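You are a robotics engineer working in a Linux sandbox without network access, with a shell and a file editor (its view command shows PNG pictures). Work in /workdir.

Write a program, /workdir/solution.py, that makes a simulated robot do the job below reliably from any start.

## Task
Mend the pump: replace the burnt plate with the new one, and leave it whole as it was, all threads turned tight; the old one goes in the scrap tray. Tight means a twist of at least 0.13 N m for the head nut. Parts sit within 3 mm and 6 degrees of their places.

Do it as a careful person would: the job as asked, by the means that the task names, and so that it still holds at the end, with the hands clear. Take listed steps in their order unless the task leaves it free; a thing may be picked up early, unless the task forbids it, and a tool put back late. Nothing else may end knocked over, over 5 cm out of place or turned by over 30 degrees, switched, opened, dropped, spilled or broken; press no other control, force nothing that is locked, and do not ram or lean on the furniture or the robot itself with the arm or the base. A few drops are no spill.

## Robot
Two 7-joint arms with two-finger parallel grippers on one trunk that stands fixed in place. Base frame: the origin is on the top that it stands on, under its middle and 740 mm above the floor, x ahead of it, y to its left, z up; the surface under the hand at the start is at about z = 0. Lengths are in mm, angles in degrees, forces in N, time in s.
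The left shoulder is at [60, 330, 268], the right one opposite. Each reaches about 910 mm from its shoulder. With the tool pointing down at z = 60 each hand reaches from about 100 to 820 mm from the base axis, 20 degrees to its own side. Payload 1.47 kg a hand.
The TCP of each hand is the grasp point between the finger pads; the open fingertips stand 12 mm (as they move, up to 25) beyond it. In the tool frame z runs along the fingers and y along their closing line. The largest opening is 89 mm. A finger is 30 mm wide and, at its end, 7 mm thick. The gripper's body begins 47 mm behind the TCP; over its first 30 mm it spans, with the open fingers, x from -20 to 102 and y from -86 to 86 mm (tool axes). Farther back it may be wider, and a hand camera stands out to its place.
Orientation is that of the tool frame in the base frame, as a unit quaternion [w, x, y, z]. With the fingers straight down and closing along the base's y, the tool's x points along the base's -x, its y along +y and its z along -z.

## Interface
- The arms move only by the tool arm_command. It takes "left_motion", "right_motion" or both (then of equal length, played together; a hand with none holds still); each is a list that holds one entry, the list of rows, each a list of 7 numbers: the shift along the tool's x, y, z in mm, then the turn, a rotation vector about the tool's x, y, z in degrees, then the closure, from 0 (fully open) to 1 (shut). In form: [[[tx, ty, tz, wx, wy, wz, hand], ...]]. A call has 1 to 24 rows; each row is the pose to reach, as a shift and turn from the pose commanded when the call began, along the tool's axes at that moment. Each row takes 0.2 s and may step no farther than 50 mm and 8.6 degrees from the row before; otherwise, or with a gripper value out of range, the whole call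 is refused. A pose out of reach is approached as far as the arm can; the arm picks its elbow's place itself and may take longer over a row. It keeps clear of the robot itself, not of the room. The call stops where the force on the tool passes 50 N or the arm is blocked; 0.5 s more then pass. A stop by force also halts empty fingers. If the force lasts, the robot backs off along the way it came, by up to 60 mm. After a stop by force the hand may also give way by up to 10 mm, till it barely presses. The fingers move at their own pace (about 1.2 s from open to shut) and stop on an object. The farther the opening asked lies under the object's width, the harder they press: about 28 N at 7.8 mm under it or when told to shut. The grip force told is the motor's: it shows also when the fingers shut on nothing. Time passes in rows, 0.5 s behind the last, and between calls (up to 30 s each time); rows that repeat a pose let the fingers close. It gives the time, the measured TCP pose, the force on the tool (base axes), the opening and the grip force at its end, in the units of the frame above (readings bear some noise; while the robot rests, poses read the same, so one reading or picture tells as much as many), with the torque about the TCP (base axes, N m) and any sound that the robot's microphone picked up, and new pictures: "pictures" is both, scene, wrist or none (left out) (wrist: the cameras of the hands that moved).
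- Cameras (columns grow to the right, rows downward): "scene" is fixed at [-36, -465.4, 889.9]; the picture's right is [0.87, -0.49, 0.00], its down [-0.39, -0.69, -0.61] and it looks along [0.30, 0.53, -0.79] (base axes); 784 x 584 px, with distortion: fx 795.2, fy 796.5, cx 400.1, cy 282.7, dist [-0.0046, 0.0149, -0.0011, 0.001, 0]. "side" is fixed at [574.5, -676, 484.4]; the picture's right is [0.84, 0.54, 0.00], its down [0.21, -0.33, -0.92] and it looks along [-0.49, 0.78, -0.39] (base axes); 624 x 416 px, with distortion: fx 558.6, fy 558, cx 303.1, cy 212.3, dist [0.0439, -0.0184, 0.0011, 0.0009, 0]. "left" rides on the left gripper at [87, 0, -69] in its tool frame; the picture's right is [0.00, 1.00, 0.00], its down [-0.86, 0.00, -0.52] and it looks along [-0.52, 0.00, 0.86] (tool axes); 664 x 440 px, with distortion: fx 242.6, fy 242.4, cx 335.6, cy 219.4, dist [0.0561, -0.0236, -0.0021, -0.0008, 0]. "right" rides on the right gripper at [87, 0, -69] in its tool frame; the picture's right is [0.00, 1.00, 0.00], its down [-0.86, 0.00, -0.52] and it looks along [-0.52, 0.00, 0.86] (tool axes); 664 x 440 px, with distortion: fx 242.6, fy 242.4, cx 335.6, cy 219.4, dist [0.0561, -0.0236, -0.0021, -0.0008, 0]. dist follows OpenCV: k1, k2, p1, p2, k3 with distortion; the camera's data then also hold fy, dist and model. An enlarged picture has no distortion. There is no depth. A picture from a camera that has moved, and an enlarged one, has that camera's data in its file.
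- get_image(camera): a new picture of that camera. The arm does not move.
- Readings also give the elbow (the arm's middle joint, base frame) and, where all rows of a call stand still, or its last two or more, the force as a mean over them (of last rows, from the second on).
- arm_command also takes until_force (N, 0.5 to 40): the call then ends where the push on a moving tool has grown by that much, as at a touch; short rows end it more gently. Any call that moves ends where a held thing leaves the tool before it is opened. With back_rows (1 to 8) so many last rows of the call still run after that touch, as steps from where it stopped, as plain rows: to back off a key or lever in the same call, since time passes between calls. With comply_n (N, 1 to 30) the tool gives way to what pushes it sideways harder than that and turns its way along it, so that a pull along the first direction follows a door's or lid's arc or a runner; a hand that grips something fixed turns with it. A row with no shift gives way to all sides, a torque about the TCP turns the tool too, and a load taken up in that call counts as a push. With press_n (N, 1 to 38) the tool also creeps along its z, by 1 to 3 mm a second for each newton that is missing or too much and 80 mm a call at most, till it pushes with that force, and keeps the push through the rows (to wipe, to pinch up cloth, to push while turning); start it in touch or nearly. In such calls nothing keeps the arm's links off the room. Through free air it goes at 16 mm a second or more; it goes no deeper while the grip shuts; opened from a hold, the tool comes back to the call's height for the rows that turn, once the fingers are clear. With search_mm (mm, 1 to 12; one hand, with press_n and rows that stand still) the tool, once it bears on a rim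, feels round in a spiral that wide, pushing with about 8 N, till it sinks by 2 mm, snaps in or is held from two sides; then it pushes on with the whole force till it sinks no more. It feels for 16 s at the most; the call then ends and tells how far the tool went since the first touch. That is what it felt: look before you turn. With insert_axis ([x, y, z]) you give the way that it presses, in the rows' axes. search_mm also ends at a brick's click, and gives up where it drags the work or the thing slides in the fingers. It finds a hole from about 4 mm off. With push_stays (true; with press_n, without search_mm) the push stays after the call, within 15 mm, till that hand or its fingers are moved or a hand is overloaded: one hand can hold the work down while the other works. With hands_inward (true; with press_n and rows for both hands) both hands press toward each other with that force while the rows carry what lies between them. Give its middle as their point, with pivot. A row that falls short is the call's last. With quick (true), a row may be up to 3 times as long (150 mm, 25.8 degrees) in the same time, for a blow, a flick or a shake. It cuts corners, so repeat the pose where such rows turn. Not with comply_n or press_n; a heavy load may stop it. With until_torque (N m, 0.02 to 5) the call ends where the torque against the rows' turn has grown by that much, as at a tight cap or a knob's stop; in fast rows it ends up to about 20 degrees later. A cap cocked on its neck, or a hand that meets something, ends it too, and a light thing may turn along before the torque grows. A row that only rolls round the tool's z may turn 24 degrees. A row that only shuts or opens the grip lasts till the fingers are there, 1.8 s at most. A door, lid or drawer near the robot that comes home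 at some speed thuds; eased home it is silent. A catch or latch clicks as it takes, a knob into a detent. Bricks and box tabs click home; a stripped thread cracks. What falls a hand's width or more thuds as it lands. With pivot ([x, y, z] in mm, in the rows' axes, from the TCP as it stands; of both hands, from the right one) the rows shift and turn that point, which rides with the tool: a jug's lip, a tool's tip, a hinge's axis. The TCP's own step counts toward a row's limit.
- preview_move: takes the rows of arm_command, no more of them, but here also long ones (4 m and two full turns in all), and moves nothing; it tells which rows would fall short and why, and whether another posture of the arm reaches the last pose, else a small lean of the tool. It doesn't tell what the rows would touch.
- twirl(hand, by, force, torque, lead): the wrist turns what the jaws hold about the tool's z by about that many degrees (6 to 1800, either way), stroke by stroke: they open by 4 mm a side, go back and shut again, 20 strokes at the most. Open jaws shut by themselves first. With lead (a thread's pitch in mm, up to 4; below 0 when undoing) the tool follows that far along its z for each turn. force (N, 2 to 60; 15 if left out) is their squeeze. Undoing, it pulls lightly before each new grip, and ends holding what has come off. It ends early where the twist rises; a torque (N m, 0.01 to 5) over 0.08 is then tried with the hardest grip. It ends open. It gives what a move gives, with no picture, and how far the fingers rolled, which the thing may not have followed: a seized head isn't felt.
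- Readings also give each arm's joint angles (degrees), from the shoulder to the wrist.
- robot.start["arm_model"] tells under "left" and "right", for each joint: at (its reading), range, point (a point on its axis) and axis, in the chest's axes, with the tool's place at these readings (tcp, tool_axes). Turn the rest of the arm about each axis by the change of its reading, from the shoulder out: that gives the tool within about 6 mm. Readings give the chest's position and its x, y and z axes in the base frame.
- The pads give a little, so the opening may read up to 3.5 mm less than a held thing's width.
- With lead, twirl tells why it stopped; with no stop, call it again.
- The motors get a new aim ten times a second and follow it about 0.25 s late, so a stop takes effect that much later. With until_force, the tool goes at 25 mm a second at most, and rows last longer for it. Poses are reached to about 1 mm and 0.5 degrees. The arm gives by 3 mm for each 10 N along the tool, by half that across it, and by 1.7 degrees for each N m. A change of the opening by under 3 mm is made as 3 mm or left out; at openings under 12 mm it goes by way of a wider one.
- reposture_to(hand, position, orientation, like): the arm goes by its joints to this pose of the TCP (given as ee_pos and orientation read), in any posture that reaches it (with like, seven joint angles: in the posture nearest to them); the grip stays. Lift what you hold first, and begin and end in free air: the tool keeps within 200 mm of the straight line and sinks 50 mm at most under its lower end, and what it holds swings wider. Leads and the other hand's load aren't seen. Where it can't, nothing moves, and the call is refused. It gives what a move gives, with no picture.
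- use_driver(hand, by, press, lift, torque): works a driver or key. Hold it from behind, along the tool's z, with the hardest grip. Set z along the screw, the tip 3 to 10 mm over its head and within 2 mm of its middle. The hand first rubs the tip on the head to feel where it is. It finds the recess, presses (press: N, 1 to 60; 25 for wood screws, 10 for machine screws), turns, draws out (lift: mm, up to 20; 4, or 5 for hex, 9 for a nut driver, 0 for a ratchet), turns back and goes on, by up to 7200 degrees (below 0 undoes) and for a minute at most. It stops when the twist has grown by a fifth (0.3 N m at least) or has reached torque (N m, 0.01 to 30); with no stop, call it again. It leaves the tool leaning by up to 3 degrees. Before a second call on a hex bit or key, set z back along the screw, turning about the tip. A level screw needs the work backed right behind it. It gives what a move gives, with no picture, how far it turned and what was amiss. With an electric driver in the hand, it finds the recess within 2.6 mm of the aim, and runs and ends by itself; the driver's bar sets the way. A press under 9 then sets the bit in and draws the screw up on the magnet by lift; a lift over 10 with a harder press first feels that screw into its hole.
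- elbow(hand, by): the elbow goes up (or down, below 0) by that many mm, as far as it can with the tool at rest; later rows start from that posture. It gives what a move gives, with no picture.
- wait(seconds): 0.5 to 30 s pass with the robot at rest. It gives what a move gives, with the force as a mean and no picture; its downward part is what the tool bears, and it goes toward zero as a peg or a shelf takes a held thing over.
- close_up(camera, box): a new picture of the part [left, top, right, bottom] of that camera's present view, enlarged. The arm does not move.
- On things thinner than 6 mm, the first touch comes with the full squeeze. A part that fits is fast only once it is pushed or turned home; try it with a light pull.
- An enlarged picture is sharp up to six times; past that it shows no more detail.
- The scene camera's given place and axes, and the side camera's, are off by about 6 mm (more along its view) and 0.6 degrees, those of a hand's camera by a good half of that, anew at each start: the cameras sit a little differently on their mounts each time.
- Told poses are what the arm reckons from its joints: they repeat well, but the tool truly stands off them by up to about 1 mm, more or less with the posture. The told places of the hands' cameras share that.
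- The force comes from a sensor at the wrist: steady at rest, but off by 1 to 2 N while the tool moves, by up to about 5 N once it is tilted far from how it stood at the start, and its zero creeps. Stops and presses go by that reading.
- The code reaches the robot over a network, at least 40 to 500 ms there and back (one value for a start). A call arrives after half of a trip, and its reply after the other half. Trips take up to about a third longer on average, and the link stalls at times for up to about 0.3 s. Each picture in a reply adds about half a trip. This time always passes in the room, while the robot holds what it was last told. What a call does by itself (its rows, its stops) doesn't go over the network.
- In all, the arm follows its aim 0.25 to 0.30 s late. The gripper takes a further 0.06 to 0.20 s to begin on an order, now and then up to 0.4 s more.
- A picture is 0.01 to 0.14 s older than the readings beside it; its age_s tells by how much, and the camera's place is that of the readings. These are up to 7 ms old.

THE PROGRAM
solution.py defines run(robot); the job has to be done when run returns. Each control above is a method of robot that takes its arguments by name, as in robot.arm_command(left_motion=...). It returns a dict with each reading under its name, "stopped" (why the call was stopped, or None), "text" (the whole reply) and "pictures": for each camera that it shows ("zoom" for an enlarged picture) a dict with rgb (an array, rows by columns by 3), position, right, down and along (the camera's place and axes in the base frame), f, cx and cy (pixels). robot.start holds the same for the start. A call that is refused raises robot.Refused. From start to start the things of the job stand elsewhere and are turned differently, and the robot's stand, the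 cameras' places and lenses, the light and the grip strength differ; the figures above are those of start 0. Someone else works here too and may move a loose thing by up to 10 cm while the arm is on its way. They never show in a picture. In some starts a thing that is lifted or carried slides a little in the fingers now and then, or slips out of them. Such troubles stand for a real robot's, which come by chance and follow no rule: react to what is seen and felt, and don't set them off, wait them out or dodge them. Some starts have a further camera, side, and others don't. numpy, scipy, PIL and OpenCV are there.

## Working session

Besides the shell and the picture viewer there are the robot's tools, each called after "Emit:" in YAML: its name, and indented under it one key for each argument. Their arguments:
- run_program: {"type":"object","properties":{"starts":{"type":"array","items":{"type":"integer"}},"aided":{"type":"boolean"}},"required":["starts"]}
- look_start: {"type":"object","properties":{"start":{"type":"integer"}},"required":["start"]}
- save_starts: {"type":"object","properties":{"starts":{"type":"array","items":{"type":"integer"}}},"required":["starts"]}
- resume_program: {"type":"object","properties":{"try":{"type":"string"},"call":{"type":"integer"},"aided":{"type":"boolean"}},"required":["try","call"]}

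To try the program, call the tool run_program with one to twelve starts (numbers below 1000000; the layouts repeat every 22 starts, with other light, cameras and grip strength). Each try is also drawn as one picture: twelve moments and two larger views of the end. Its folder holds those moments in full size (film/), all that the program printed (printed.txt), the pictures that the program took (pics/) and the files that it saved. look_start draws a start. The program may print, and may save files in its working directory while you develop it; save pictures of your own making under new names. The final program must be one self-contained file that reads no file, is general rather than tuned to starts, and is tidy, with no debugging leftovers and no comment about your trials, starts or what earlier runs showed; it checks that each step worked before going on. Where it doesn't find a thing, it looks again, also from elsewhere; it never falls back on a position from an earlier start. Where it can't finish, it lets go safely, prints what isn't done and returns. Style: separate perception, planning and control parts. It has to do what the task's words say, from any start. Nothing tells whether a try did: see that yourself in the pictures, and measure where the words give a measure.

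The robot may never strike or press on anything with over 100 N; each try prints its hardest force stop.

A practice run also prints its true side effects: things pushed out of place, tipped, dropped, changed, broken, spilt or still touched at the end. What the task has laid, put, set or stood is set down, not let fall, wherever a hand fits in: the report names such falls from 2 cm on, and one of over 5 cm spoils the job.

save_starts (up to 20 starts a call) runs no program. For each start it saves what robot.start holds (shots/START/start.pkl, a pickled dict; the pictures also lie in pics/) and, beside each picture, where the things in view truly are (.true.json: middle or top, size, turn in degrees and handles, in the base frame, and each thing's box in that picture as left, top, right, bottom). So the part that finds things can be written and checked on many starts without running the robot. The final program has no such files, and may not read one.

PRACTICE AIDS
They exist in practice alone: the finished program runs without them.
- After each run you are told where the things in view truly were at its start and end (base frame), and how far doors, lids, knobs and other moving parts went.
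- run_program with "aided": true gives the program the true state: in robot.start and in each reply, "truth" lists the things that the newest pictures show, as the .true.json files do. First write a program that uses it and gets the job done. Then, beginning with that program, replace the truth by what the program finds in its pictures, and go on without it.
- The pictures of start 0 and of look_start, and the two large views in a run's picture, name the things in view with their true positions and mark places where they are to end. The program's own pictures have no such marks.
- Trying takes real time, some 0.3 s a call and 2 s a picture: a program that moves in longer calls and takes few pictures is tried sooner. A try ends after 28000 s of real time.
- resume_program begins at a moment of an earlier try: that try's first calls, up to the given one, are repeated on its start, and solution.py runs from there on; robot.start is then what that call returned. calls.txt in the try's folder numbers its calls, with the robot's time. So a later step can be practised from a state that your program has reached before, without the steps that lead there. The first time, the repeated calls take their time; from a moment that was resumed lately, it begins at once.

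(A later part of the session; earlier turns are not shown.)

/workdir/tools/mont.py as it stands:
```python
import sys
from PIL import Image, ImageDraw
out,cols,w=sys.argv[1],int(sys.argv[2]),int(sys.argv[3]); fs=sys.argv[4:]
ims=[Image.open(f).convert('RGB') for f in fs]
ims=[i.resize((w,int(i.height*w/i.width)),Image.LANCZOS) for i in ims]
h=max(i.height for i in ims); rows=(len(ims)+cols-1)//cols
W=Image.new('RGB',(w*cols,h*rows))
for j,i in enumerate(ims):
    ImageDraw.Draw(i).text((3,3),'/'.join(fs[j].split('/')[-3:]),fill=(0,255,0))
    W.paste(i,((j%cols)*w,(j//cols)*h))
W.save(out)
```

```bash
cd /workdir; cat src/4_control.py
```

```text
# ======================================================================================================
# Control
# ======================================================================================================

MOST_ROWS = 24
SQUEEZE = 9.0         # how far under a part's width the jaws are told to close


class Setback(Exception):
    """A step did not work out; it may be tried again."""


class Hand:
    """One arm with its gripper and camera."""

    def __init__(self, robot, side):
        self.robot, self.side = robot, side
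        self.readings = robot.start
        self.opening = FULL_OPENING       # as last asked
        self.load = None                  # the part between the jaws
        self.grip = None                  # the tool's pose in that part's frame
        self.stuck_at = None              # a pose that the arm has just failed to reach
        self.mounting = np.zeros(6)
        self.calibrated = False
        self.lens = View(robot.start['pictures'][side], self.pose, self.opening, self.mounting)

    def read(self, name):
        return self.readings[f'{self.side}_{name}']

    @property
    def pose(self):
        pose = frame(self.read('ee_pos'))
        pose[:3, :3] = Rotation.from_quat(np.roll(self.read('orientation'), -1)).as_matrix()
        return pose

    @property
    def twist(self):
        """Like twist_of, but counted the way round in which the wrist is wound."""
        wound = OUTWARD[self.side] * self.read('joint angles')[6]
        return wound + wrap(twist_of(self.side, self.pose) - wound)

    @property
    def load_pose(self):
        return self.pose @ np.linalg.inv(self.grip)

    @property
    def body(self):
        """Points that fill the hand and the underside of its load, in the tool frame."""
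        if self.load is None:
            return gripper_points(self.opening)
        return np.vstack([gripper_points(self.load.shape.width),
                          transform(np.linalg.inv(self.grip), self.load.shape.underside)])

    def holds(self, shape):
        return -4.0 < self.read('width') - shape.width < 4.0

    def motion(self, steps):
        """The argument for steps; a step's seventh number, where it has one, is a new opening."""
        rows = []
        for step in steps:
            self.opening = step[6] if len(step) > 6 else self.opening
            rows.append([float(value) for value in (*step[:6], 1.0 - self.opening / FULL_OPENING)])
        return {f'{self.side}_motion': [rows]}

    def play(self, steps, **options):
        """Runs steps from the present pose; returns whether they were stopped."""
        self.readings = self.robot.arm_command(**self.motion(steps), **options)
        return bool(self.readings['stopped'])

    def set_opening(self, opening):
        self.play([[0, 0, 0, 0, 0, 0, opening]])

    def follow(self, poses, stride=30.0, **options):
        """Moves through poses in rows of at most stride mm; returns whether it was stopped."""
        poses = list(poses)
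        while poses:
            start = last = self.pose
            steps = []
            while poses and len(steps) < MOST_ROWS:
                step = step_between(last, poses[0])
                count = math.ceil(max(np.linalg.norm(step[:3]) / stride, np.linalg.norm(step[3:]) / 8.0))
                last = poses.pop(0) if count <= 1 else last @ step_pose(step / count)
                steps.append(step_between(start, last))
            if self.play(steps, **options):
                return True
            miss = step_between(self.pose, last)
            if np.linalg.norm(miss[:3]) > 7.0 or np.linalg.norm(miss[3:]) > 4.0:
                self.stuck_at = last
                raise Setback('the arm fell short of a pose')
        return False

    def travel(self, route):
        """Follows a route through free air, and keeps the elbow up."""
        for first in range(0, len(route), 20):
            if self.follow(route[first:first + 20]):
                raise Setback('the arm was stopped on its way')
            self.raise_elbow()

    def raise_elbow(self):
        self.readings = self.robot.elbow(hand=self.side, by=300)

    def check_reach(self, poses):
        reply = self.robot.preview_move(**self.motion([step_between(self.pose, pose) for pose in poses]))
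        if 'fall short' in reply['text']:
            self.stuck_at = poses[-1]
            raise Setback('the arm cannot reach there')

    def line_up(self, goal):
        """Moves level to straight over a goal, provided that the arm can go on down to it."""
        above = raised(goal, self.pose[2, 3] - goal[2, 3])
        self.check_reach([above, goal])
        self.follow([above])

    def ease_to(self, goal, force=8.0):
        """Moves with care; returns whether it got there without a touch."""
        return not self.follow([goal], 10.0, until_force=force)

    def creep_to(self, goal, force=4.0):
        """Like ease_to, but so slowly that a touch is a gentle one."""
        return not self.follow([goal], 1.5, until_force=force)

    def turn(self, grip, angle, rate=24.0, lead=0.0, opening=None, **options):
        """Turns about the upright axis of the part that a grip is on, clockwise from above.

        It sinks by lead for each whole turn; an opening is set first. Returns whether the turn was stopped.
        """
        rate = rate if np.allclose(grip[:3, 2], (0.0, 0.0, -1.0)) else min(rate, 8.0)
        angles = np.linspace(0.0, angle, max(1, math.ceil(abs(angle) / rate)) + 1)[1:]
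        steps = [step_between(grip, frame((0.0, 0.0, -lead * turned / 360), -turned) @ grip) for turned in angles]
        goal = self.twist - angle
        stopped = self.play([[0, 0, 0, 0, 0, 0, opening]] * bool(opening) + steps, **options)
        if not stopped and abs(self.twist - goal) > 5.0:
            self.stuck_at = self.pose
        return stopped

    def is_held_down(self, slack_force):
        """Pulls lightly on what the jaws hold. If it resists, the pull is taken off; if not, it stays lifted."""
        start = self.pose
        self.play([[0, 0, -1.5, 0, 0, 0]] * 2)
        resists = self.read('force')[2] < slack_force - 1.5 or not self.creep_to(raised(start, 7.0))
        if resists:
            self.play([[0, 0, 1.5, 0, 0, 0]])
        return resists

    def view(self, picture):
        load = self.load and transform(self.load_pose, self.load.shape.outline)
        return View(picture, self.pose, self.read('width'), self.mounting, load)

    def look(self):
        return self.view(self.robot.get_image(camera=self.side)['pictures'][self.side])

    def close_up(self, points):
        """An enlarged view of the place where the points are."""
        box = self.lens.box_round(transform(self.lens.tool @ np.linalg.inv(self.pose), points))
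        return self.view(self.robot.close_up(camera=self.side, box=box)['pictures']['zoom'])
```

```bash
cd /workdir; head -c 29000 src/5_job.py
```

```text
# ======================================================================================================
# The job
# ======================================================================================================

TRIES = 12
NUT_RISE = 9.5                # from a nut's seat to where its thread catches
SNUG, TIGHT, FULL_TORQUE = 0.1, 0.16, 0.2     # N m
ASIDE, TO_TRAY, TO_SEAT = 'aside', 'to the scrap tray', 'to its seat'


def surroundings(shape, pose, margin):
    """The corners of a box round the edges by which a thing is known."""
    (x, y), z = np.abs(shape.edges[:, :2]).max(0) + margin, shape.edges[:, 2]
    return transform(pose, lattice((-x, x), (-y, y), (z.min(), z.max()), 1000.0))


class Job:
    def __init__(self, robot):
        self.hands = {side: Hand(robot, side) for side in BASES}
        self.planner = Planner()
        self.views = {side: [] for side in BASES}
        self.stage = 'finding the things'

    # --- The steps in their order ---------------------------------------------------------------------

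    def mend(self):
        self.insist(self.survey)
        self.insist(self.measure_pump)
        self.stage = 'getting the new plate within reach'
        self.insist(self.lies_well, self.new_plate, self.planner.seat_site(self.new_plate))
        for part in [*self.nuts, self.shroud, self.head]:
            self.bring(part, ASIDE)
        self.bring(self.burnt_plate, TO_TRAY)
        for part in [self.new_plate, self.head, self.shroud, *self.nuts]:
            self.bring(part, TO_SEAT)
        self.stage = 'looking the work over'
        self.insist(self.inspect)

    def insist(self, step, *arguments):
        """Repeats a step till it says that it is done."""
        for _ in range(TRIES):
            try:
                self.free_hands()
                if step(*arguments):
                    return
            except Setback as setback:
                print(f'While {self.stage}: {setback}.')
        raise Setback('it did not work after several tries')

    def free_hands(self):
        """Clears up after a setback: notes a lost load, lets go of what is not carried, and eases a stuck arm."""
        for hand in self.hands.values():
            if hand.load and not hand.holds(hand.load.shape):
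                hand.load.pose = frame((*hand.load_pose[:2, 3], 0.0), yaw_of(hand.load_pose))
                hand.load.lost, hand.load = True, None
            elif not hand.load and hand.read('width') > hand.opening + 5.0:
                hand.set_opening(min(hand.read('width') + 11.0, FULL_OPENING))
            if hand.stuck_at is not None:
                self.planner.failures[hand.side].append(hand.stuck_at)
                hand.stuck_at = None
                self.go(hand, easy_pose(hand.side, hand.pose))

    def leave(self):
        """Sets down what is still held, and takes the hands out of the way."""
        self.stage = 'taking the hands clear'
        for hand in self.hands.values():
            if hand.load:
                self.bring(hand.load, ASIDE)
        self.insist(self.rest_both)

    # --- Moving about ---------------------------------------------------------------------------------

    def go(self, hand, goal):
        space = self.planner.space(hand.side, hand.load)
        hand.travel(space.route(hand.pose, hand.twist, goal, hand.body))

    def go_over(self, hand, part, shape, pose, grip):
        """Takes the hand to its place over a grip, provided that the arm can go on down to that grip."""
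        space = self.planner.space(hand.side, part)
        route = space.route(hand.pose, hand.twist, space.hover(shape, pose, grip), hand.body)
        hand.check_reach(route[::-4][::-1] + [pose @ grip])
        hand.travel(route)

    def rest(self, hand):
        if distance(hand.pose, rest_pose(hand.side)) > 20.0:
            self.go(hand, rest_pose(hand.side))

    def rest_both(self):
        for hand in self.hands.values():
            self.rest(hand)
        return True

    def call_up(self, side=None):
        """The hand of a side, or the main one, with the other hand out of its way."""
        side = side or self.planner.main_side
        self.rest(self.hands[other_side(side)])
        return self.hands[side]

    def fail_at(self, hand, tool, reason):
        self.planner.failures[hand.side].append(tool)
        raise Setback(reason)

    # --- Looking --------------------------------------------------------------------------------------

    def survey(self):
        """Looks over the top with each hand, from other places each time, and finds pump, plate and tray."""
        x, heading = [(350.0, 0.0), (280.0, 30.0), (420.0, -30.0)][len(self.views['right']) // 3 % 3]
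        for hand in self.hands.values():
            for y in (100.0, 330.0, 560.0):
                self.go(hand, tool_pose((x, OUTWARD[hand.side] * y, 400.0), OUTWARD[hand.side] * heading))
                self.views[hand.side].append(hand.look())
            self.rest(hand)
        things = []
        for name, shape in (('pump', PUMP), ('new plate', NEW_PLATE), ('scrap tray', TRAY)):
            pose, score = search(sum(self.views.values(), []), shape, frame((250.0, 0.0, 0.0)), (280, 800),
                                 range(0, 180, 6), 3.0)
            if score < LIKENESS:
                raise Setback(f'the {name} is not to be seen')
            things.append(Thing(name, shape, pose))
        self.pump, self.new_plate, self.tray = self.planner.things = things
        self.pump.fitted, self.planner.pump = True, self.pump
        self.planner.choose_main_side()
        return True

    def look_down_on_pump(self, hand, twist, height):
        """Takes the hand over the pump and returns a close view of its top."""
        self.go(hand, twisted(hand.side, (*self.pump.pose[:2, 3], height), twist) @ frame((-15.0, 0.0, 0.0)))
        return hand.close_up(surroundings(PUMP, self.pump.pose, 22.0))

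    def measure_pump(self):
        """Sees the pump from three sides, which sets the camera right, too, and maps the room round it."""
        hand = self.call_up()
        self.map_clutter()
        views, sightings = [], []
        for twist in (-100.0, 0.0, 100.0):
            views.append(self.look_down_on_pump(hand, twist, 235.0))
            sightings.append(find_resting(views[-1], PUMP, self.pump.pose, 21.0))
            self.views[hand.side].append(hand.look())
            if sightings[-1] is None:
                self.survey()
                raise Setback('the pump is not where it seemed to be')
        self.pump.pose, hand.calibrated = calibrate(views, sightings), True
        self.map_clutter()

        def fitted(name, shape, position):
            seat = self.pump.pose @ frame(position)
            return Thing(name, shape, seat, seat, True)

        self.nuts = [fitted(f'{rank} nut', NUT, (*stud, NUT_SEAT))
                     for rank, stud in zip(('first', 'second', 'third', 'fourth'), STUDS)]
        self.shroud = fitted('shroud', SHROUD, (0.0, 0.0, SHROUD_SEAT))
        self.head = fitted('cylinder head', HEAD, (0.0, 0.0, HEAD_SEAT))
        self.burnt_plate = fitted('burnt plate', BURNT_PLATE, (0.0, 0.0, PLATE_SEAT))
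        self.new_plate.seat = self.burnt_plate.seat
        self.planner.things += [*self.nuts, self.shroud, self.head, self.burnt_plate]
        return True

    def map_clutter(self):
        self.planner.clutter = clutter_heights(self.views.values(), self.planner.things)

    def sight(self, hand, shape, expected):
        """The pose of a thing that should rest near the expected one, as seen from here; or None."""
        view = hand.close_up(surroundings(shape, expected, 22.0))
        pose = find_resting(view, shape, expected, 0.0 if hand.calibrated else 21.0)
        if pose is not None and not hand.calibrated:
            calibrate_depth(view, pose, expected[2, 3])
            pose, hand.calibrated = find_resting(view, shape, expected, 0.0), True
        return None if pose is None else settle(view, shape, pose, expected[2, 3])

    def find_again(self, hand, thing):
        """Looks from several places for a thing that is not where it was."""
        shape, last = thing.shape, frame((*thing.pose[:2, 3], 0.0), yaw_of(thing.pose))
        taken = [other.pose for other in self.planner.things if other.shape is shape and other is not thing]
        area = lattice((-170, 170), (-170, 170), (0, 0), 170.0) + last[:3, 3]
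        for shift in ((0, 0), (60, 150), (60, -150), (-90, 0), (150, 0)):
            position = last[:3, 3] + [*shift, 330.0] - [90.0 * bool(hand.load), 0.0, 0.0]
            lookout = tool_pose((max(position[0], 240.0), *position[1:]), 0.0)
            if math.isinf(reach_cost(hand.side, lookout)):
                continue
            self.go(hand, lookout)
            rough, score = search([hand.close_up(area)], shape, last, (170, 170), turns(shape, 90, 5),
                                  1.0 if shape is NUT else 2.0, taken)
            pose = self.sight(hand, shape, rough) if score > LIKENESS else None
            if pose is not None:
                thing.pose, thing.fitted, thing.lost = pose, False, False
                return
        raise Setback(f'the {thing.name} is not to be found')

    def recover(self, part):
        """Looks for a part that has slipped from a hand: on its seat, if it was lost near there, and on the top."""
        hand = self.call_up()
        hand.opening = FULL_OPENING
        if distance(part.pose, part.seat) < 30.0:
            seat = raised(part.seat, NUT_RISE) if part.shape is NUT else part.seat
            self.go(hand, twisted(hand.side, (*seat[:2, 3], 220.0), 0.0))
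            if self.sight(hand, part.shape, seat) is not None:
                part.pose = seat @ frame(yaw=180 * round((yaw_of(part.pose) - yaw_of(seat)) / 180))
                part.fitted, part.lost = True, False
                return
        self.find_again(hand, part)

    def confirm(self, hand, thing):
        """Looks at a thing and brings its pose up to date; tells whether it was where it was thought."""
        pose = self.sight(hand, thing.shape, thing.pose)
        if pose is None:
            print(f'The {thing.name} is not where it was; looking for it.')
            self.find_again(hand, thing)
            return False
        in_place, thing.pose = distance(pose, thing.pose) < 6.0, pose
        return in_place

    def check_grip(self, hand):
        """Sees how the load sits in the jaws now; tells whether that could be made out."""
        shape = hand.load.shape
        if not hand.holds(shape):
            raise Setback(f'the {hand.load.name} has slipped out')
        view = hand.close_up(surroundings(shape, hand.load_pose, 10.0))
        view.covered = None
        pose = find_held(view, shape, hand.load_pose)
        if pose is not None:
            hand.grip = np.linalg.solve(pose, hand.pose)
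        return pose is not None

    def inspect(self):
        hand = self.call_up()
        if find_resting(self.look_down_on_pump(hand, 0.0, 235.0), PUMP, self.pump.pose, 0.0) is None:
            raise Setback('the pump does not look whole')
        return True

    # --- Carrying parts -------------------------------------------------------------------------------

    def bring(self, part, aim):
        self.stage = f'bringing the {part.name} {aim}'
        self.insist(self.carry, part, aim)

    def site(self, part, aim):
        if aim == ASIDE:
            return None
        return self.planner.seat_site(part) if aim == TO_SEAT else self.planner.tray_site(part, self.tray)

    def carry(self, part, aim):
        """Takes a part one stretch of its way; tells whether that was the last one."""
        hand = next((hand for hand in self.hands.values() if hand.load), None)
        if part.lost:
            self.recover(part)
        if hand is None and aim == ASIDE and not part.fitted:
            return True
        if hand is None:
            hand = self.unscrew(part) if part.fitted and part.shape is NUT else self.take(part, self.site(part, aim))
        return hand is not None and self.put(hand, part, aim)

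    def lies_well(self, part, goal):
        """Tells whether a part is best gripped where it lies. If it is not, drags it to a better place."""
        cost = self.planner.grasp(part, goal)[0]
        if cost > DRAG_COST:
            drag_cost, drag = self.planner.drag(part, goal)
            if drag_cost < cost:
                self.drag(part, *drag)
                return False
        return True

    def take(self, part, goal):
        """Takes a part up and returns the hand; returns None if it had to be sought or dragged first."""
        if not part.fitted and not self.lies_well(part, goal):
            return None
        choice = self.planner.grasp(part, goal)[1]
        if choice is None:
            raise Setback('no hand can get at it')
        hand, grip = self.call_up(choice[0]), choice[1]
        if not self.line_up(hand, part, part.shape, grip):
            return None
        above, tool = hand.pose, part.pose @ grip
        if not hand.ease_to(tool):
            hand.follow([above])
            self.fail_at(hand, tool, 'the hand met something on its way down')
        hand.set_opening(part.shape.width - SQUEEZE)
        if not hand.holds(part.shape):
            hand.set_opening(part.shape.opening)
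            hand.follow([above])
            self.fail_at(hand, tool, 'the jaws did not close on it')
        self.lift(hand, part, grip)
        return hand

    def line_up(self, hand, part, shape, grip):
        """Brings the hand straight over a grip, unless a look from there shows that the part has been moved."""
        hand.opening = shape.opening
        self.go_over(hand, part, shape, part.pose, grip)
        if not self.confirm(hand, part):
            return False
        hand.line_up(part.pose @ grip)
        return True

    def lift(self, hand, part, grip):
        start = hand.pose
        height = self.planner.space(hand.side, part).hover(part.shape, part.pose, grip)[2, 3]
        above = raised(start, height - start[2, 3])
        if not hand.ease_to(above, 18.0) and hand.holds(part.shape):
            hand.creep_to(start)
            hand.set_opening(part.shape.opening)
            hand.follow([above])
            self.fail_at(hand, start, 'it did not come up freely')
        hand.load, hand.grip, part.fitted = part, grip, False
        hand.raise_elbow()

    def drag(self, part, press, path):
        """Slides a part over the top with the fingertips pressed on a lug, and sees where it has got to."""
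        hand = self.call_up()
        if not self.line_up(hand, part, by_the_lug(part.shape), press):
            return
        above, tool = hand.pose, part.pose @ press
        if hand.ease_to(raised(tool, 5.0)):
            hand.creep_to(raised(tool, -4.0))
        if hand.pose[2, 3] > tool[2, 3] + 18.0:
            hand.follow([above])
            self.fail_at(hand, tool, 'the hand met something on its way down')
        start = hand.pose
        hand.follow([frame(pose[:3, 3] - path[0][:3, 3]) @ start for pose in path], press_n=10.0)
        part.pose = frame((*(hand.pose - start)[:2, 3], 0.0)) @ part.pose
        hand.follow([raised(hand.pose, above[2, 3] - hand.pose[2, 3])])
        self.confirm(hand, part)

    def put(self, hand, part, aim):
        """Brings a held part to its aim, or else sets it down for a better grip; tells which it was."""
        goal = self.site(part, aim)
        pose = self.planner.placing(hand.side, part, hand.grip, goal) if self.check_grip(hand) and goal else None
        if pose is None:
            pose = self.planner.parking(hand.side, part, hand.grip, goal)
            if pose is None:
                raise Setback('there is no room to set it down')
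            self.set_down(hand, part, pose)
            return aim == ASIDE
        if aim == TO_TRAY:
            return self.put_in_tray(hand, part, pose)
        return self.screw_on(hand, part) if part.shape is NUT else self.fit(hand, part, pose)

    def hold_over(self, hand, part, pose):
        """Carries the load to straight over a pose and sees that it has not slid much on the way."""
        planned = pose @ hand.grip
        self.go_over(hand, part, part.shape, pose, hand.grip)
        self.check_grip(hand)
        tool = pose @ hand.grip
        if np.abs(step_between(planned, tool)).max() > 5.0:
            raise Setback('it has slid in the fingers')
        hand.line_up(tool)
        return hand.pose

    def lower_and_release(self, hand, part, pose, above):
        """Lowers the load till it rests at the pose's height, lets go and looks at it."""
        tool = pose @ hand.grip
        if not hand.ease_to(raised(tool, 7.0)) or hand.creep_to(raised(tool, -7.0)) \
                or hand.pose[2, 3] > tool[2, 3] + 4.0 or not hand.holds(part.shape):
            hand.follow([raised(hand.pose, above[2, 3] - hand.pose[2, 3])])
            self.fail_at(hand, tool, 'it did not come to rest at the right height')
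        self.release(hand, pose)
        hand.follow([above])

    def release(self, hand, pose):
        hand.load.pose = pose
        hand.set_opening(hand.load.shape.opening)
        hand.load = None

    def set_down(self, hand, part, pose):
        self.lower_and_release(hand, part, pose, self.hold_over(hand, part, pose))
        self.confirm(hand, part)

    def put_in_tray(self, hand, part, pose):
        above = self.hold_over(hand, part, pose)
        if not self.confirm(hand, self.tray):
            return False
        self.lower_and_release(hand, part, pose, above)
        return self.confirm(hand, part)

    def fit(self, hand, part, pose):
        """Threads a flat part onto the four studs and lowers it to its seat."""
        above = self.hold_over(hand, part, pose)
        entry = STUD_TOP - pose[2, 3]
        for shift in [(0.0, 0.0), *FEELING_STEPS]:
            shifted = frame((*shift, 0.0)) @ pose
            tool = shifted @ hand.grip
            if hand.ease_to(raised(tool, entry + 4.0)) and hand.creep_to(raised(tool, entry - 7.0)):
                break
            hand.follow([raised(hand.pose, 4.0)])
        else:
            hand.follow([above])
            self.fail_at(hand, tool, 'it did not go onto the studs')
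        self.lower_and_release(hand, part, shifted, above)
        part.pose, part.fitted = pose, True
        return self.confirm(hand, part)

    # --- Nuts -----------------------------------------------------------------------------------------

    def regrip(self, hand, nut, twist):
        """Lets go of a nut on its stud, turns back to a twist and grips it again."""
        if hand.stuck_at is None:
            hand.turn(self.planner.nut_grip(nut), hand.twist - twist, opening=NUT.opening)
        if hand.stuck_at is not None:
            raise Setback('the arm cannot turn so far')
        step = step_between(hand.pose, self.planner.on_nut(nut, twist))
        hand.play([step, [*step, NUT.width - SQUEEZE]])
        self.check_nut(hand, nut)

    def check_nut(self, hand, nut):
        if not hand.holds(NUT):
            hand.set_opening(NUT.opening)
            nut.fitted, nut.lost = False, True
            raise Setback('the jaws did not close on it')

    def unscrew(self, nut):
        """Undoes a nut stroke by stroke, lifts it off and returns the hand."""
        hand, grip = self.call_up(), self.planner.nut_grip(nut)
        low, high = self.planner.sweep(nut)
        hand.opening = NUT.opening
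        self.go(hand, raised(self.planner.on_nut(nut, (low + high) / 2), 55.0))
        if not self.confirm(hand, nut):
            return None
        hand.turn(grip, hand.twist - low)
        tool = self.planner.on_nut(nut, low)
        hand.follow([raised(tool, 25.0)])
        if not hand.ease_to(tool):
            self.fail_at(hand, tool, 'the hand met something on its way down')
        slack_force = hand.read('force')[2]
        hand.set_opening(NUT.width - SQUEEZE)
        self.check_nut(hand, nut)
        for _ in range(math.ceil(10 * 360 / (high - low))):
            hand.turn(grip, low - high, lead=THREAD_PITCH)
            nut.pose = raised(nut.pose, THREAD_PITCH * (hand.twist - low) / 360)
            if nut.pose[2, 3] > NUT_SEAT + 6.0 and not hand.is_held_down(slack_force):
                nut.pose = frame(nut.pose[:3, 3], yaw_of(hand.pose))
                self.lift(hand, nut, grip)
                return hand
            self.regrip(hand, nut, low)
        raise Setback('it does not come off')

    def screw_on(self, hand, nut):
        """Starts a held nut on its stud, runs it down and tightens it."""
        low, high = self.planner.sweep(nut)
        start = raised(nut.seat, NUT_RISE)
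        heading = azimuth(hand.side, start[:3, 3]) + high
        pose = frame(start[:3, 3], heading - yaw_of(hand.grip))
        above = self.hold_over(hand, nut, pose)
        for shift in [(0.0, 0.0), *FEELING_STEPS]:
            tool = frame((*shift, 0.0)) @ pose @ hand.grip
            hand.ease_to(raised(tool, 6.0))
            slack_force = hand.read('force')[2]
            hand.creep_to(raised(tool, -4.0))
            hand.turn(hand.grip, min(high - low, 120), 8.0, THREAD_PITCH, until_torque=SNUG)
            if hand.is_held_down(slack_force):
                break
            hand.follow([raised(hand.pose, 8.0)])
            hand.turn(hand.grip, hand.twist - high)
        else:
            hand.follow([above])
            self.fail_at(hand, tool, 'its thread did not catch')
        self.release(hand, frame(start[:3, 3], yaw_of(hand.pose)))
        nut.pose, nut.fitted = raised(nut.pose, -THREAD_PITCH * (high - hand.twist) / 360), True
        self.run_down(hand, nut, low, high)
        hand.set_opening(NUT.opening)
        hand.follow([raised(hand.pose, 45.0)])
        hand.raise_elbow()
        return True

    def run_down(self, hand, nut, low, high):
        """With open jaws round a nut on its stud: turns it on, stroke by stroke, till it is tight on its seat."""
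        grip, slack_torque = self.planner.nut_grip(nut), hand.read('torque')[2]
        stops = 0
        for _ in range(math.ceil(10 * 360 / (high - low))):
            flats = yaw_of(nut.pose) - azimuth(hand.side, nut.pose[:3, 3])
            self.regrip(hand, nut, high + 10 - (high + 10 - flats) % 60)
            stopped = False
            while not stopped and hand.stuck_at is None and hand.twist > low + 6:
                before, near_seat = hand.twist, nut.pose[2, 3] < NUT_SEAT + 2.5
                stopped = hand.turn(grip, min(before - low, 120 if near_seat else 240), 5.0 if near_seat else 24.0,
                                    THREAD_PITCH, until_torque=SNUG)
                height = max(NUT_SEAT, nut.pose[2, 3] - THREAD_PITCH * (before - hand.twist) / 360)
                nut.pose = frame((*nut.pose[:2, 3], height), yaw_of(hand.pose))
            if stopped and near_seat and self.tighten(hand, nut, slack_torque):
                return
            stops += stopped
            if stops == 4:
                break
        raise Setback('it does not get tight on its seat')

    def tighten(self, hand, nut, slack_torque):
        """Turns a snug nut on in small steps, reading the torque at rest; tells whether it is tight."""
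        grip = self.planner.nut_grip(nut)
        readings, torque = [0.0, 0.0], 0.0
        while torque < FULL_TORQUE and len(readings) < 14:
            hand.play([step_between(grip, frame(yaw=-1.5) @ grip)] * 3)
            readings.append(hand.read('torque')[2] - slack_torque)
            torque = max(torque, np.mean(readings[-3:]))
        if torque >= TIGHT:
            print(f'The {nut.name} is tight at {torque:.2f} N m.')
        elif hand.read('width') < NUT.width + 0.8:
            nut.pose = frame(nut.pose[:3, 3], yaw_of(hand.pose))
        return torque >= TIGHT


def run(robot):
    job = Job(robot)
    try:
        job.mend()
        print('The pump is mended, and the burnt plate is in the scrap tray.')
    except (Setback, robot.Refused) as trouble:
        print(f'Not done. Gave up while {job.stage}: {trouble}.')
    try:
        job.leave()
    except (Setback, robot.Refused) as trouble:
        print(f'The hands could not be taken clear: {trouble}.')
```

```bash
cd /workdir; cat dev/log.py; cat dev/v.py; cat dev/build.sh; ls runs/019_start32 runs/019_start32/film* | head -60; cat runs/019_start32/printed.txt | head -30
```

```text
# ---- dev logging
import copy, sys, time, pickle, traceback
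np.set_printoptions(precision=2, suppress=True, linewidth=250)
_LOG = None; _N = [0]; _TRUTH = [None]
def L(*a):
    print(*a, file=_LOG, flush=True)
def tilt_of(pose): return math.degrees(math.acos(np.clip(pose[2, 2], -1.0, 1.0)))
def _pz(p): return None if p is None else np.r_[p[:3, 3], yaw_of(p), tilt_of(p)]
class _Proxy:
    def __init__(s, r):
        s._r = r; s.start = dict(r.start); s.Refused = r.Refused
        if not all(k in (r.start.get('pictures') or {}) for k in BASES):
            s.start['pictures'] = {k: r.get_image(camera=k)['pictures'][k] for k in BASES}
    def __getattr__(s, name):
        f = getattr(s._r, name)
        def call(**k):
            _N[0] += 1
            try: r = f(**k)
            except s.Refused as e: L(_N[0], name, 'REFUSED', e, str(k)[:600]); raise
            if r.get('truth'): _TRUTH[0] = r['truth']
            side = k.get('hand') or k.get('camera') or ('left' if 'left_motion' in k else 'right')
            extra = [l[:200] for l in r['text'].split('\n') if not l.startswith(('t:', 'left_', 'right_', 'chest', 'truth', 'stops so far')) and 'joints allow' not in l]
            if name == 'preview_move': L(_N[0], 'preview', r['text'][:200].replace('\n', ' ')); return r
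            if name in ('get_image', 'close_up'): return r
            g = lambda n: r[side + '_' + n]
            R = Rotation.from_quat(np.roll(g('orientation'), -1)).as_matrix()
            rows = k.get(side + '_motion', [[]])[0]
            if name == 'elbow': extra = []
            L(_N[0], name[:3], side[0], f't{r["t"]:.0f}', len(rows), np.round(rows[-1], 1) if rows else '', {a: b for a, b in k.items() if 'motion' not in a and a not in ('hand', 'by')} or '',
              'p', g('ee_pos'), f'hd {math.degrees(math.atan2(R[1,0],R[0,0])):.1f}', 'F', g('force'), 'T', g('torque'), 'w', g('width'), 'J', str([round(a) for a in g('joint angles')]).replace(' ',''), 'ez', round(g('elbow')[2]), extra or '')
            return r
        return call
_refine0 = refine; _Q = []
def refine(*a, **k):
    r = _refine0(*a, **k); _Q.append(round(r[1], 2)); return r
def _name(shape): return next((n for n in ('NUT', 'SHROUD', 'HEAD', 'NEW_PLATE', 'BURNT_PLATE', 'TRAY', 'PUMP') if globals()[n].edges is shape.edges), '?')
_TN = dict(NUT='head nut', SHROUD='red air shroud', HEAD='finned cylinder head', NEW_PLATE='new plate', BURNT_PLATE='burnt plate', TRAY='scrap', PUMP='red air shroud')
def _tr(shape, p):
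    c = [t for t in (_TRUTH[0] or []) if t['name'] == _TN[_name(shape)]]
    if not c: return ''
    t = min(c, key=lambda t: np.linalg.norm(np.array(t.get('centre', t.get('top')))[:2] - p[:2, 3]))
    return f"TRUE {t.get('centre', t.get('top'))} {t.get('yaw')} {t.get('tilt')}"
def _wrapfind(f, tag):
    def g(view, shape, expected, *a):
        _Q.clear(); p = f(view, shape, expected, *a)
        L('  #', _N[0], tag, _name(shape), 'exp', _pz(expected), 'diff', None if p is None else step_between(expected, p), _Q, _tr(shape, expected))
        if p is None or max(_Q) < 0.65 or (tag == 'held' and np.abs(step_between(expected, p)).max() > 3):
            v = copy.copy(view); v.rgb = view.rgb.astype(np.uint8)
            pickle.dump((dict(v.__dict__), _name(shape), expected, a), open(f'v{_N[0]}_{tag}.pkl', 'wb')); cv2.imwrite(f'v{_N[0]}_{tag}.png', v.rgb[..., ::-1])
        return p
    return g
find_resting = _wrapfind(find_resting, 'rest'); find_held = _wrapfind(find_held, 'held')
_search0 = search
def search(views, shape, around, reach, *a):
    r = _search0(views, shape, around, reach, *a)
    if reach[0] > 100: L('  # search', _name(shape), _pz(r[0]), round(r[1], 2))
    return r
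def _wrapm(cls, name, show=lambda r: ''):
    f = getattr(cls, name)
    def g(self, *a, **k):
        L('>>', name, *[getattr(x, 'name', x) for x in a if isinstance(x, (Thing, str))])
        try: r = f(self, *a, **k)
        except Setback as e: L('!! SETBACK in', name, e); raise
        if show(r): L('<<', name, show(r))
        return r
    setattr(cls, name, g)
for _m in ('carry', 'drag', 'find_again', 'unscrew', 'screw_on', 'fit', 'set_down', 'put_in_tray', 'recover', 'tighten', 'inspect', 'measure_pump', 'leave'): _wrapm(Job, _m)
_wrapm(Planner, 'grasp', lambda r: f'{r[0]:.1f} {r[1] and (r[1][0], _pz(r[1][1]))}'); _wrapm(Planner, 'drag', lambda r: f'{r[0]:.1f}')
_run0 = run
def run(robot):
    global _LOG
    _LOG = open('log.txt', 'w'); t0 = time.time()
    try: _run0(_Proxy(robot))
    except Exception: L(traceback.format_exc()); print(traceback.format_exc()[-600:])
    L('real', time.time() - t0)
#!/usr/bin/env python3
"""v.py run from to [width]: compact log lines. v.py run s : setbacks with their call numbers"""
import sys,re
run=sys.argv[1]; n=0
lines=open(f'/workdir/runs/{run}/log.txt').read().split('\n')
def short(l):
    l=re.sub(r"'stops so far[^']*',? ?",'',l); l=re.sub(r'; the commanded pose[^\'"]*','',l); l=l.replace('[]','')
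    l=re.sub(r' +',' ',l).replace("'until_force'",'uf').replace("'until_torque'",'ut').replace(' (right hand)','').replace(' (left hand)','').replace(', ',',').replace('[ ','[').replace(' ]',']')
    l=l.replace('the force on the tool changed by as much as was asked','touch').replace('the torque grew by the amount asked','torque').replace('-0. ','0 ').replace('0. ','0 ').replace('stopped in row','STOP')
    if '-T' not in sys.argv: l=re.sub(r' T \[[^\]]*,([^\],]*)\]',r' Tz \1',l); l=re.sub(r' J7 -?\d+','',l)
    if '-J' not in sys.argv: l=re.sub(r' J \[[^\]]*\]','',l)
    return l
for l in lines:
    m=re.match(r'(\d+) ',l)
    if m: n=int(m.group(1))
    if sys.argv[2]=='s':
        if l.startswith('!!') and 'in carry' not in l or 'REFUSED' in l or 'passed its limit' in l or 'blocked' in l or 'left the tool' in l or 'sound' in l or l.startswith(('>> find_again','>> recover','Traceback')): print(n,short(l)[-150:])
    elif int(sys.argv[2])<=n<=int(sys.argv[3]) and ' elb ' not in l and 'every row' not in l and not l.startswith(('>> grasp','>> carry')):
        print(short(l)[:int(sys.argv[4]) if len(sys.argv)>4 and sys.argv[4].isdigit() else 200])
cd /workdir; cat src/[0-9]*.py > dev/sol.py; cp dev/sol.py solution.py; [ -n "$1" ] && cat "$@" >> solution.py; python3 -c "import solution"
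runs/019_start32/film.png

runs/019_start32:
calls.txt
film
film.png
log.txt
pics
printed.txt
solution.py
v251_rest.pkl
v251_rest.png
v409_rest.pkl
v409_rest.png
v428_rest.pkl
v428_rest.png
v447_rest.pkl
v447_rest.png
v466_rest.pkl
v466_rest.png
v485_rest.pkl
v485_rest.png
v504_rest.pkl
v504_rest.png
v523_rest.pkl
v523_rest.png
v542_rest.pkl
v542_rest.png
v561_rest.pkl
v561_rest.png
v56_rest.pkl
v56_rest.png
v580_rest.pkl
v580_rest.png
v599_rest.pkl
v599_rest.png
v618_rest.pkl
v618_rest.png

runs/019_start32/film:
00_0s.png
01_38s.png
02_98s.png
03_144s.png
04_207s.png
05_329s.png
06_457s.png
07_701s.png
08_819s.png
09_957s.png
10_1182s.png
11_1352s.png
The new plate is not where it was; looking for it.
While getting the new plate within reach: the new plate is not to be found.
The new plate is not where it was; looking for it.
While bringing the new plate to its seat: the new plate is not to be found.
The new plate is not where it was; looking for it.
While bringing the new plate to its seat: the new plate is not to be found.
The new plate is not where it was; looking for it.
While bringing the new plate to its seat: the new plate is not to be found.
The new plate is not where it was; looking for it.
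While bringing the new plate to its seat: the new plate is not to be found.
The new plate is not where it was; looking for it.
While bringing the new plate to its seat: the new plate is not to be found.
The new plate is not where it was; looking for it.
While bringing the new plate to its seat: the new plate is not to be found.
The new plate is not where it was; looking for it.
While bringing the new plate to its seat: the new plate is not to be found.
The new plate is not where it was; looking for it.
While bringing the new plate to its seat: the new plate is not to be found.
The new plate is not where it was; looking for it.
While bringing the new plate to its seat: the new plate is not to be found.
The new plate is not where it was; looking for it.
While bringing the new plate to its seat: the new plate is not to be found.
The new plate is not where it was; looking for it.
While bringing the new plate to its seat: the new plate is not to be found.
The new plate is not where it was; looking for it.
While bringing the new plate to its seat: the new plate is not to be found.
Not done. Gave up while bringing the new plate to its seat: it did not work after several tries.
```

```bash
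cd /workdir; python3 dev/v.py 019_start32 40 64 260
```

```text
42 arm r t98 17 [17.6 15.3 0.3 0.3 0.3 -99.7 0.] p [257.5,-227.1,235.2] hd 131.2 F [0.1,0.0,0.1] Tz 0.0 w 88.7 ez 430 
 # 44 rest PUMP exp [247. -216. 0 90 0.] diff [-7.76 -5.77 0.43 -0.11 -0.05 0.3] [0.72] 
<< grasp inf None
>> drag new plate
<< drag 8.2
>> drag new plate
47 arm r t111 24 [-109.1 -168.2 88.6 21.5 -11.5 123.6 1.] p [202.4,-420.3,146.1] hd 6.2 F [0.1,0.1,0.1] Tz 0.01 w 0.0 ez 514 
 # 49 rest NEW_PLATE exp [196. -363. 0 66. 0.] diff [-2.58 -3.9 0.22 -0.22 -0.34 -1.96] [0.96] 
51 arm r t115 1 [-0.9 3.7 0.3 0.8 0 2. 1.] p [201.4,-423.3,146.1] hd 3.9 F [-0.2,0.0,0.1] Tz 0.0 w 0.0 ez 515 
52 arm r t120 11 [35.7 0.5 96.2 0.1 0.1 -0.1 1.] {uf: 8.0} p [203.0,-424.1,43.6] hd 3.9 F [0.0,0.0,0.1] Tz 0.01 w 0.0 ez 557 
53 arm r t122 7 [2.1 -0.2 8.9 0.2 0 -0.1 1.] {uf: 4.0} p [202.2,-424.3,37.3] hd 4.1 F [-0.2,-0.6,0.2] Tz 0.01 w 0.0 ez 559 ["STOP 7: touch's line,as far along as the tool got"]
54 arm r t125 12 [85.7 61.5 -31.3 0 0 0 1.] {'press_n': 10.0} p [296.1,-479.3,35.6] hd 4.0 F [-4.4,3.5,17.3] Tz 0.14 w 0.0 ez 561 
55 arm r t127 4 [-36.6 -0.2 -104.3 0 0 0 1.] p [295.4,-479.3,140.2] hd 3.9 F [0.2,0.0,-5.4] Tz 0.01 w 0.0 ez 563 
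 # 56 rest NEW_PLATE exp [292.23 -421.92 0 64.04 0.] diff None [0.04] 
>> find_again new plate
57 arm r t131 11 [-64.1 -56.7 -178.9 0.9 19.9 3.9 1.] p [292.3,-424.5,330.2] hd -0.1 F [-0.1,0.0,-5.3] Tz 0.0 w 0.0 ez 510 
 # search NEW_PLATE [276.74 -225.29 0 104.04 0.] 0.0
60 arm r t136 11 [59.9 -152.7 1.8 -0.6 -0.2 0 1.] p [351.4,-271.0,330.3] hd 0.3 F [0.1,-0.2,-5.2] Tz 0.0 w 0.0 ez 535 
 # search NEW_PLATE [270.65 -242.35 0 84.04 0.] 0.0
63 arm r t143 18 [-0.8 300.6 1.5 0.2 0.1 0.3 1.] p [351.2,-572.6,328.6] hd -0.5 F [0.1,0.0,-5.4] Tz 0.0 w 0.0 ez 559 
 # search NEW_PLATE [199.84 -227.89 0 149.04 0.] 0.03
```

```bash
cd /workdir; ls runs/019_start32/pics | head -40; sed -n 48,60p runs/019_start32/calls.txt | cut -c1-300; grep -n "thud" runs/019_start32/log.txt | cut -c1-400 | head
```

```text
000_left.json
000_left.png
000_right.json
000_right.png
000_scene.json
000_scene.png
000_side.json
000_side.png
006_left.json
006_left.png
010_left.json
010_left.png
014_left.json
014_left.png
028_right.json
028_right.png
032_right.json
032_right.png
036_right.json
036_right.png
048_zoom.json
048_zoom.png
049_right.json
049_right.png
053_zoom.json
053_zoom.png
054_right.json
054_right.png
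058_zoom.json
058_zoom.png
059_right.json
059_right.png
065_zoom.json
065_zoom.png
074_zoom.json
074_zoom.png
077_zoom.json
077_zoom.png
081_zoom.json
081_zoom.png
48 112.5 s elbow
49 112.9 s close_up
50 113.5 s preview_move
51 114.7 s arm_command
52 119.7 s arm_command
53 122.1 s arm_command
54 125.4 s arm_command
55 127.2 s arm_command
56 127.5 s close_up
57 131.1 s arm_command
58 132.3 s elbow
59 132.7 s close_up
60 136.2 s arm_command
79:72 arm r t161 19 [-222.3 -250.6  119.4    0.2    0.2  -44.5    0.7]  p [218.8, -170.6, 210.1] hd 44.5 F [-0.1, 0.0, 0.0] T [-0.01, -0.03, 0.0] w 28.1 J [21,-56,20,160,17,75,-17] ez 472 ['heard: thud']
```

View /workdir/runs/019_start32/film.png

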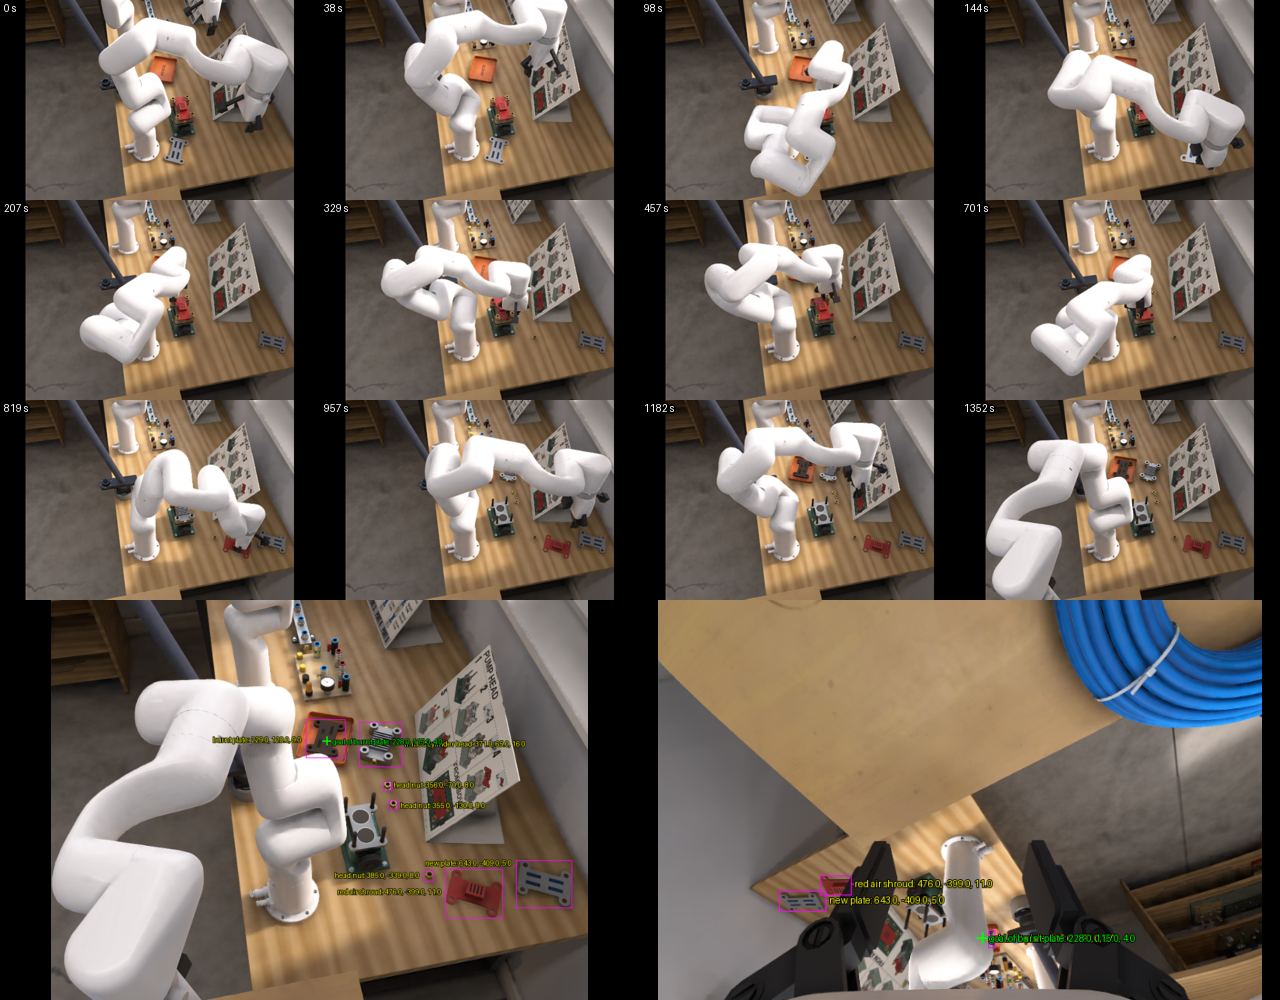

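```bash
cd /workdir; ls runs/019_start32/pics | grep png | sed -n 14,30p | tr '\n' ' '; python3 tools/mont.py /tmp/a.png 3 1500 runs/019_start32/pics/065_zoom.png runs/019_start32/pics/074_zoom.png runs/019_start32/pics/077_zoom.png runs/019_start32/pics/081_zoom.png runs/019_start32/pics/08[2-9]_zoom.png runs/019_start32/film/03_144s.png; python3 dev/v.py 019_start32 63 74 260
```

```text
054_right.png 058_zoom.png 059_right.png 065_zoom.png 074_zoom.png 077_zoom.png 081_zoom.png 085_zoom.png 088_zoom.png 092_zoom.png 096_zoom.png 150_zoom.png 156_zoom.png 164_zoom.png 167_zoom.png 212_zoom.png 216_zoom.png 63 arm r t143 18 [-0.8 300.6 1.5 0.2 0.1 0.3 1.] p [351.2,-572.6,328.6] hd -0.5 F [0.1,0.0,-5.4] Tz 0.0 w 0.0 ez 559 
 # search NEW_PLATE [199.84 -227.89 0 149.04 0.] 0.03
66 arm r t148 12 [-112.4 -149.6 -1.9 0.1 -0.1 -0.5 1.] p [239.7,-421.7,331.7] hd 0.0 F [0.1,-0.1,-5.3] Tz 0.0 w 0.0 ez 477 
 # search NEW_PLATE [246.14 -292.7 0 4.04 0.] 0.0
69 arm r t154 13 [202.4 -0.2 1.1 -0.3 0.1 0 1.] p [442.8,-421.2,329.7] hd 0.3 F [-0.1,-0.1,-5.4] Tz 0.0 w 0.0 ez 564 
 # search NEW_PLATE [277.8 -241.38 0 74.04 0.] 0.0
!! SETBACK in find_again the new plate is not to be found
!! SETBACK in drag the new plate is not to be found
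<< grasp 1.1 ('right',array([0 ,0 ,24.34,0 ,180.]))
>> unscrew first nut
72 arm r t161 19 [-222.3 -250.6 119.4 0.2 0.2 -44.5 0.7] p [218.8,-170.6,210.1] hd 44.5 F [-0.1,0.0,0.0] Tz 0.0 w 28.1 ez 472 ['heard: thud']
 # 74 rest NUT exp [218.35 -172.49 125. 90.3 0.] diff [0.03 0.09 0.31 0 0.01 -0.] [0.67] 
```

View /tmp/a.png

```text
read_image /tmp/a.png failed: ret.returncode=1, ret.stderr=b'convert: the picture is 4500x2988 pixels; each side may be at most 4096\n'
```

```bash
cd /workdir; python3 tools/mont.py /tmp/a.png 3 480 runs/019_start32/pics/065_zoom.png runs/019_start32/pics/074_zoom.png runs/019_start32/pics/077_zoom.png runs/019_start32/pics/081_zoom.png runs/019_start32/pics/08[2-9]_zoom.png runs/019_start32/pics/092_zoom.png runs/019_start32/pics/096_zoom.png runs/019_start32/film/03_144s.png
```

```text
(no output)
```

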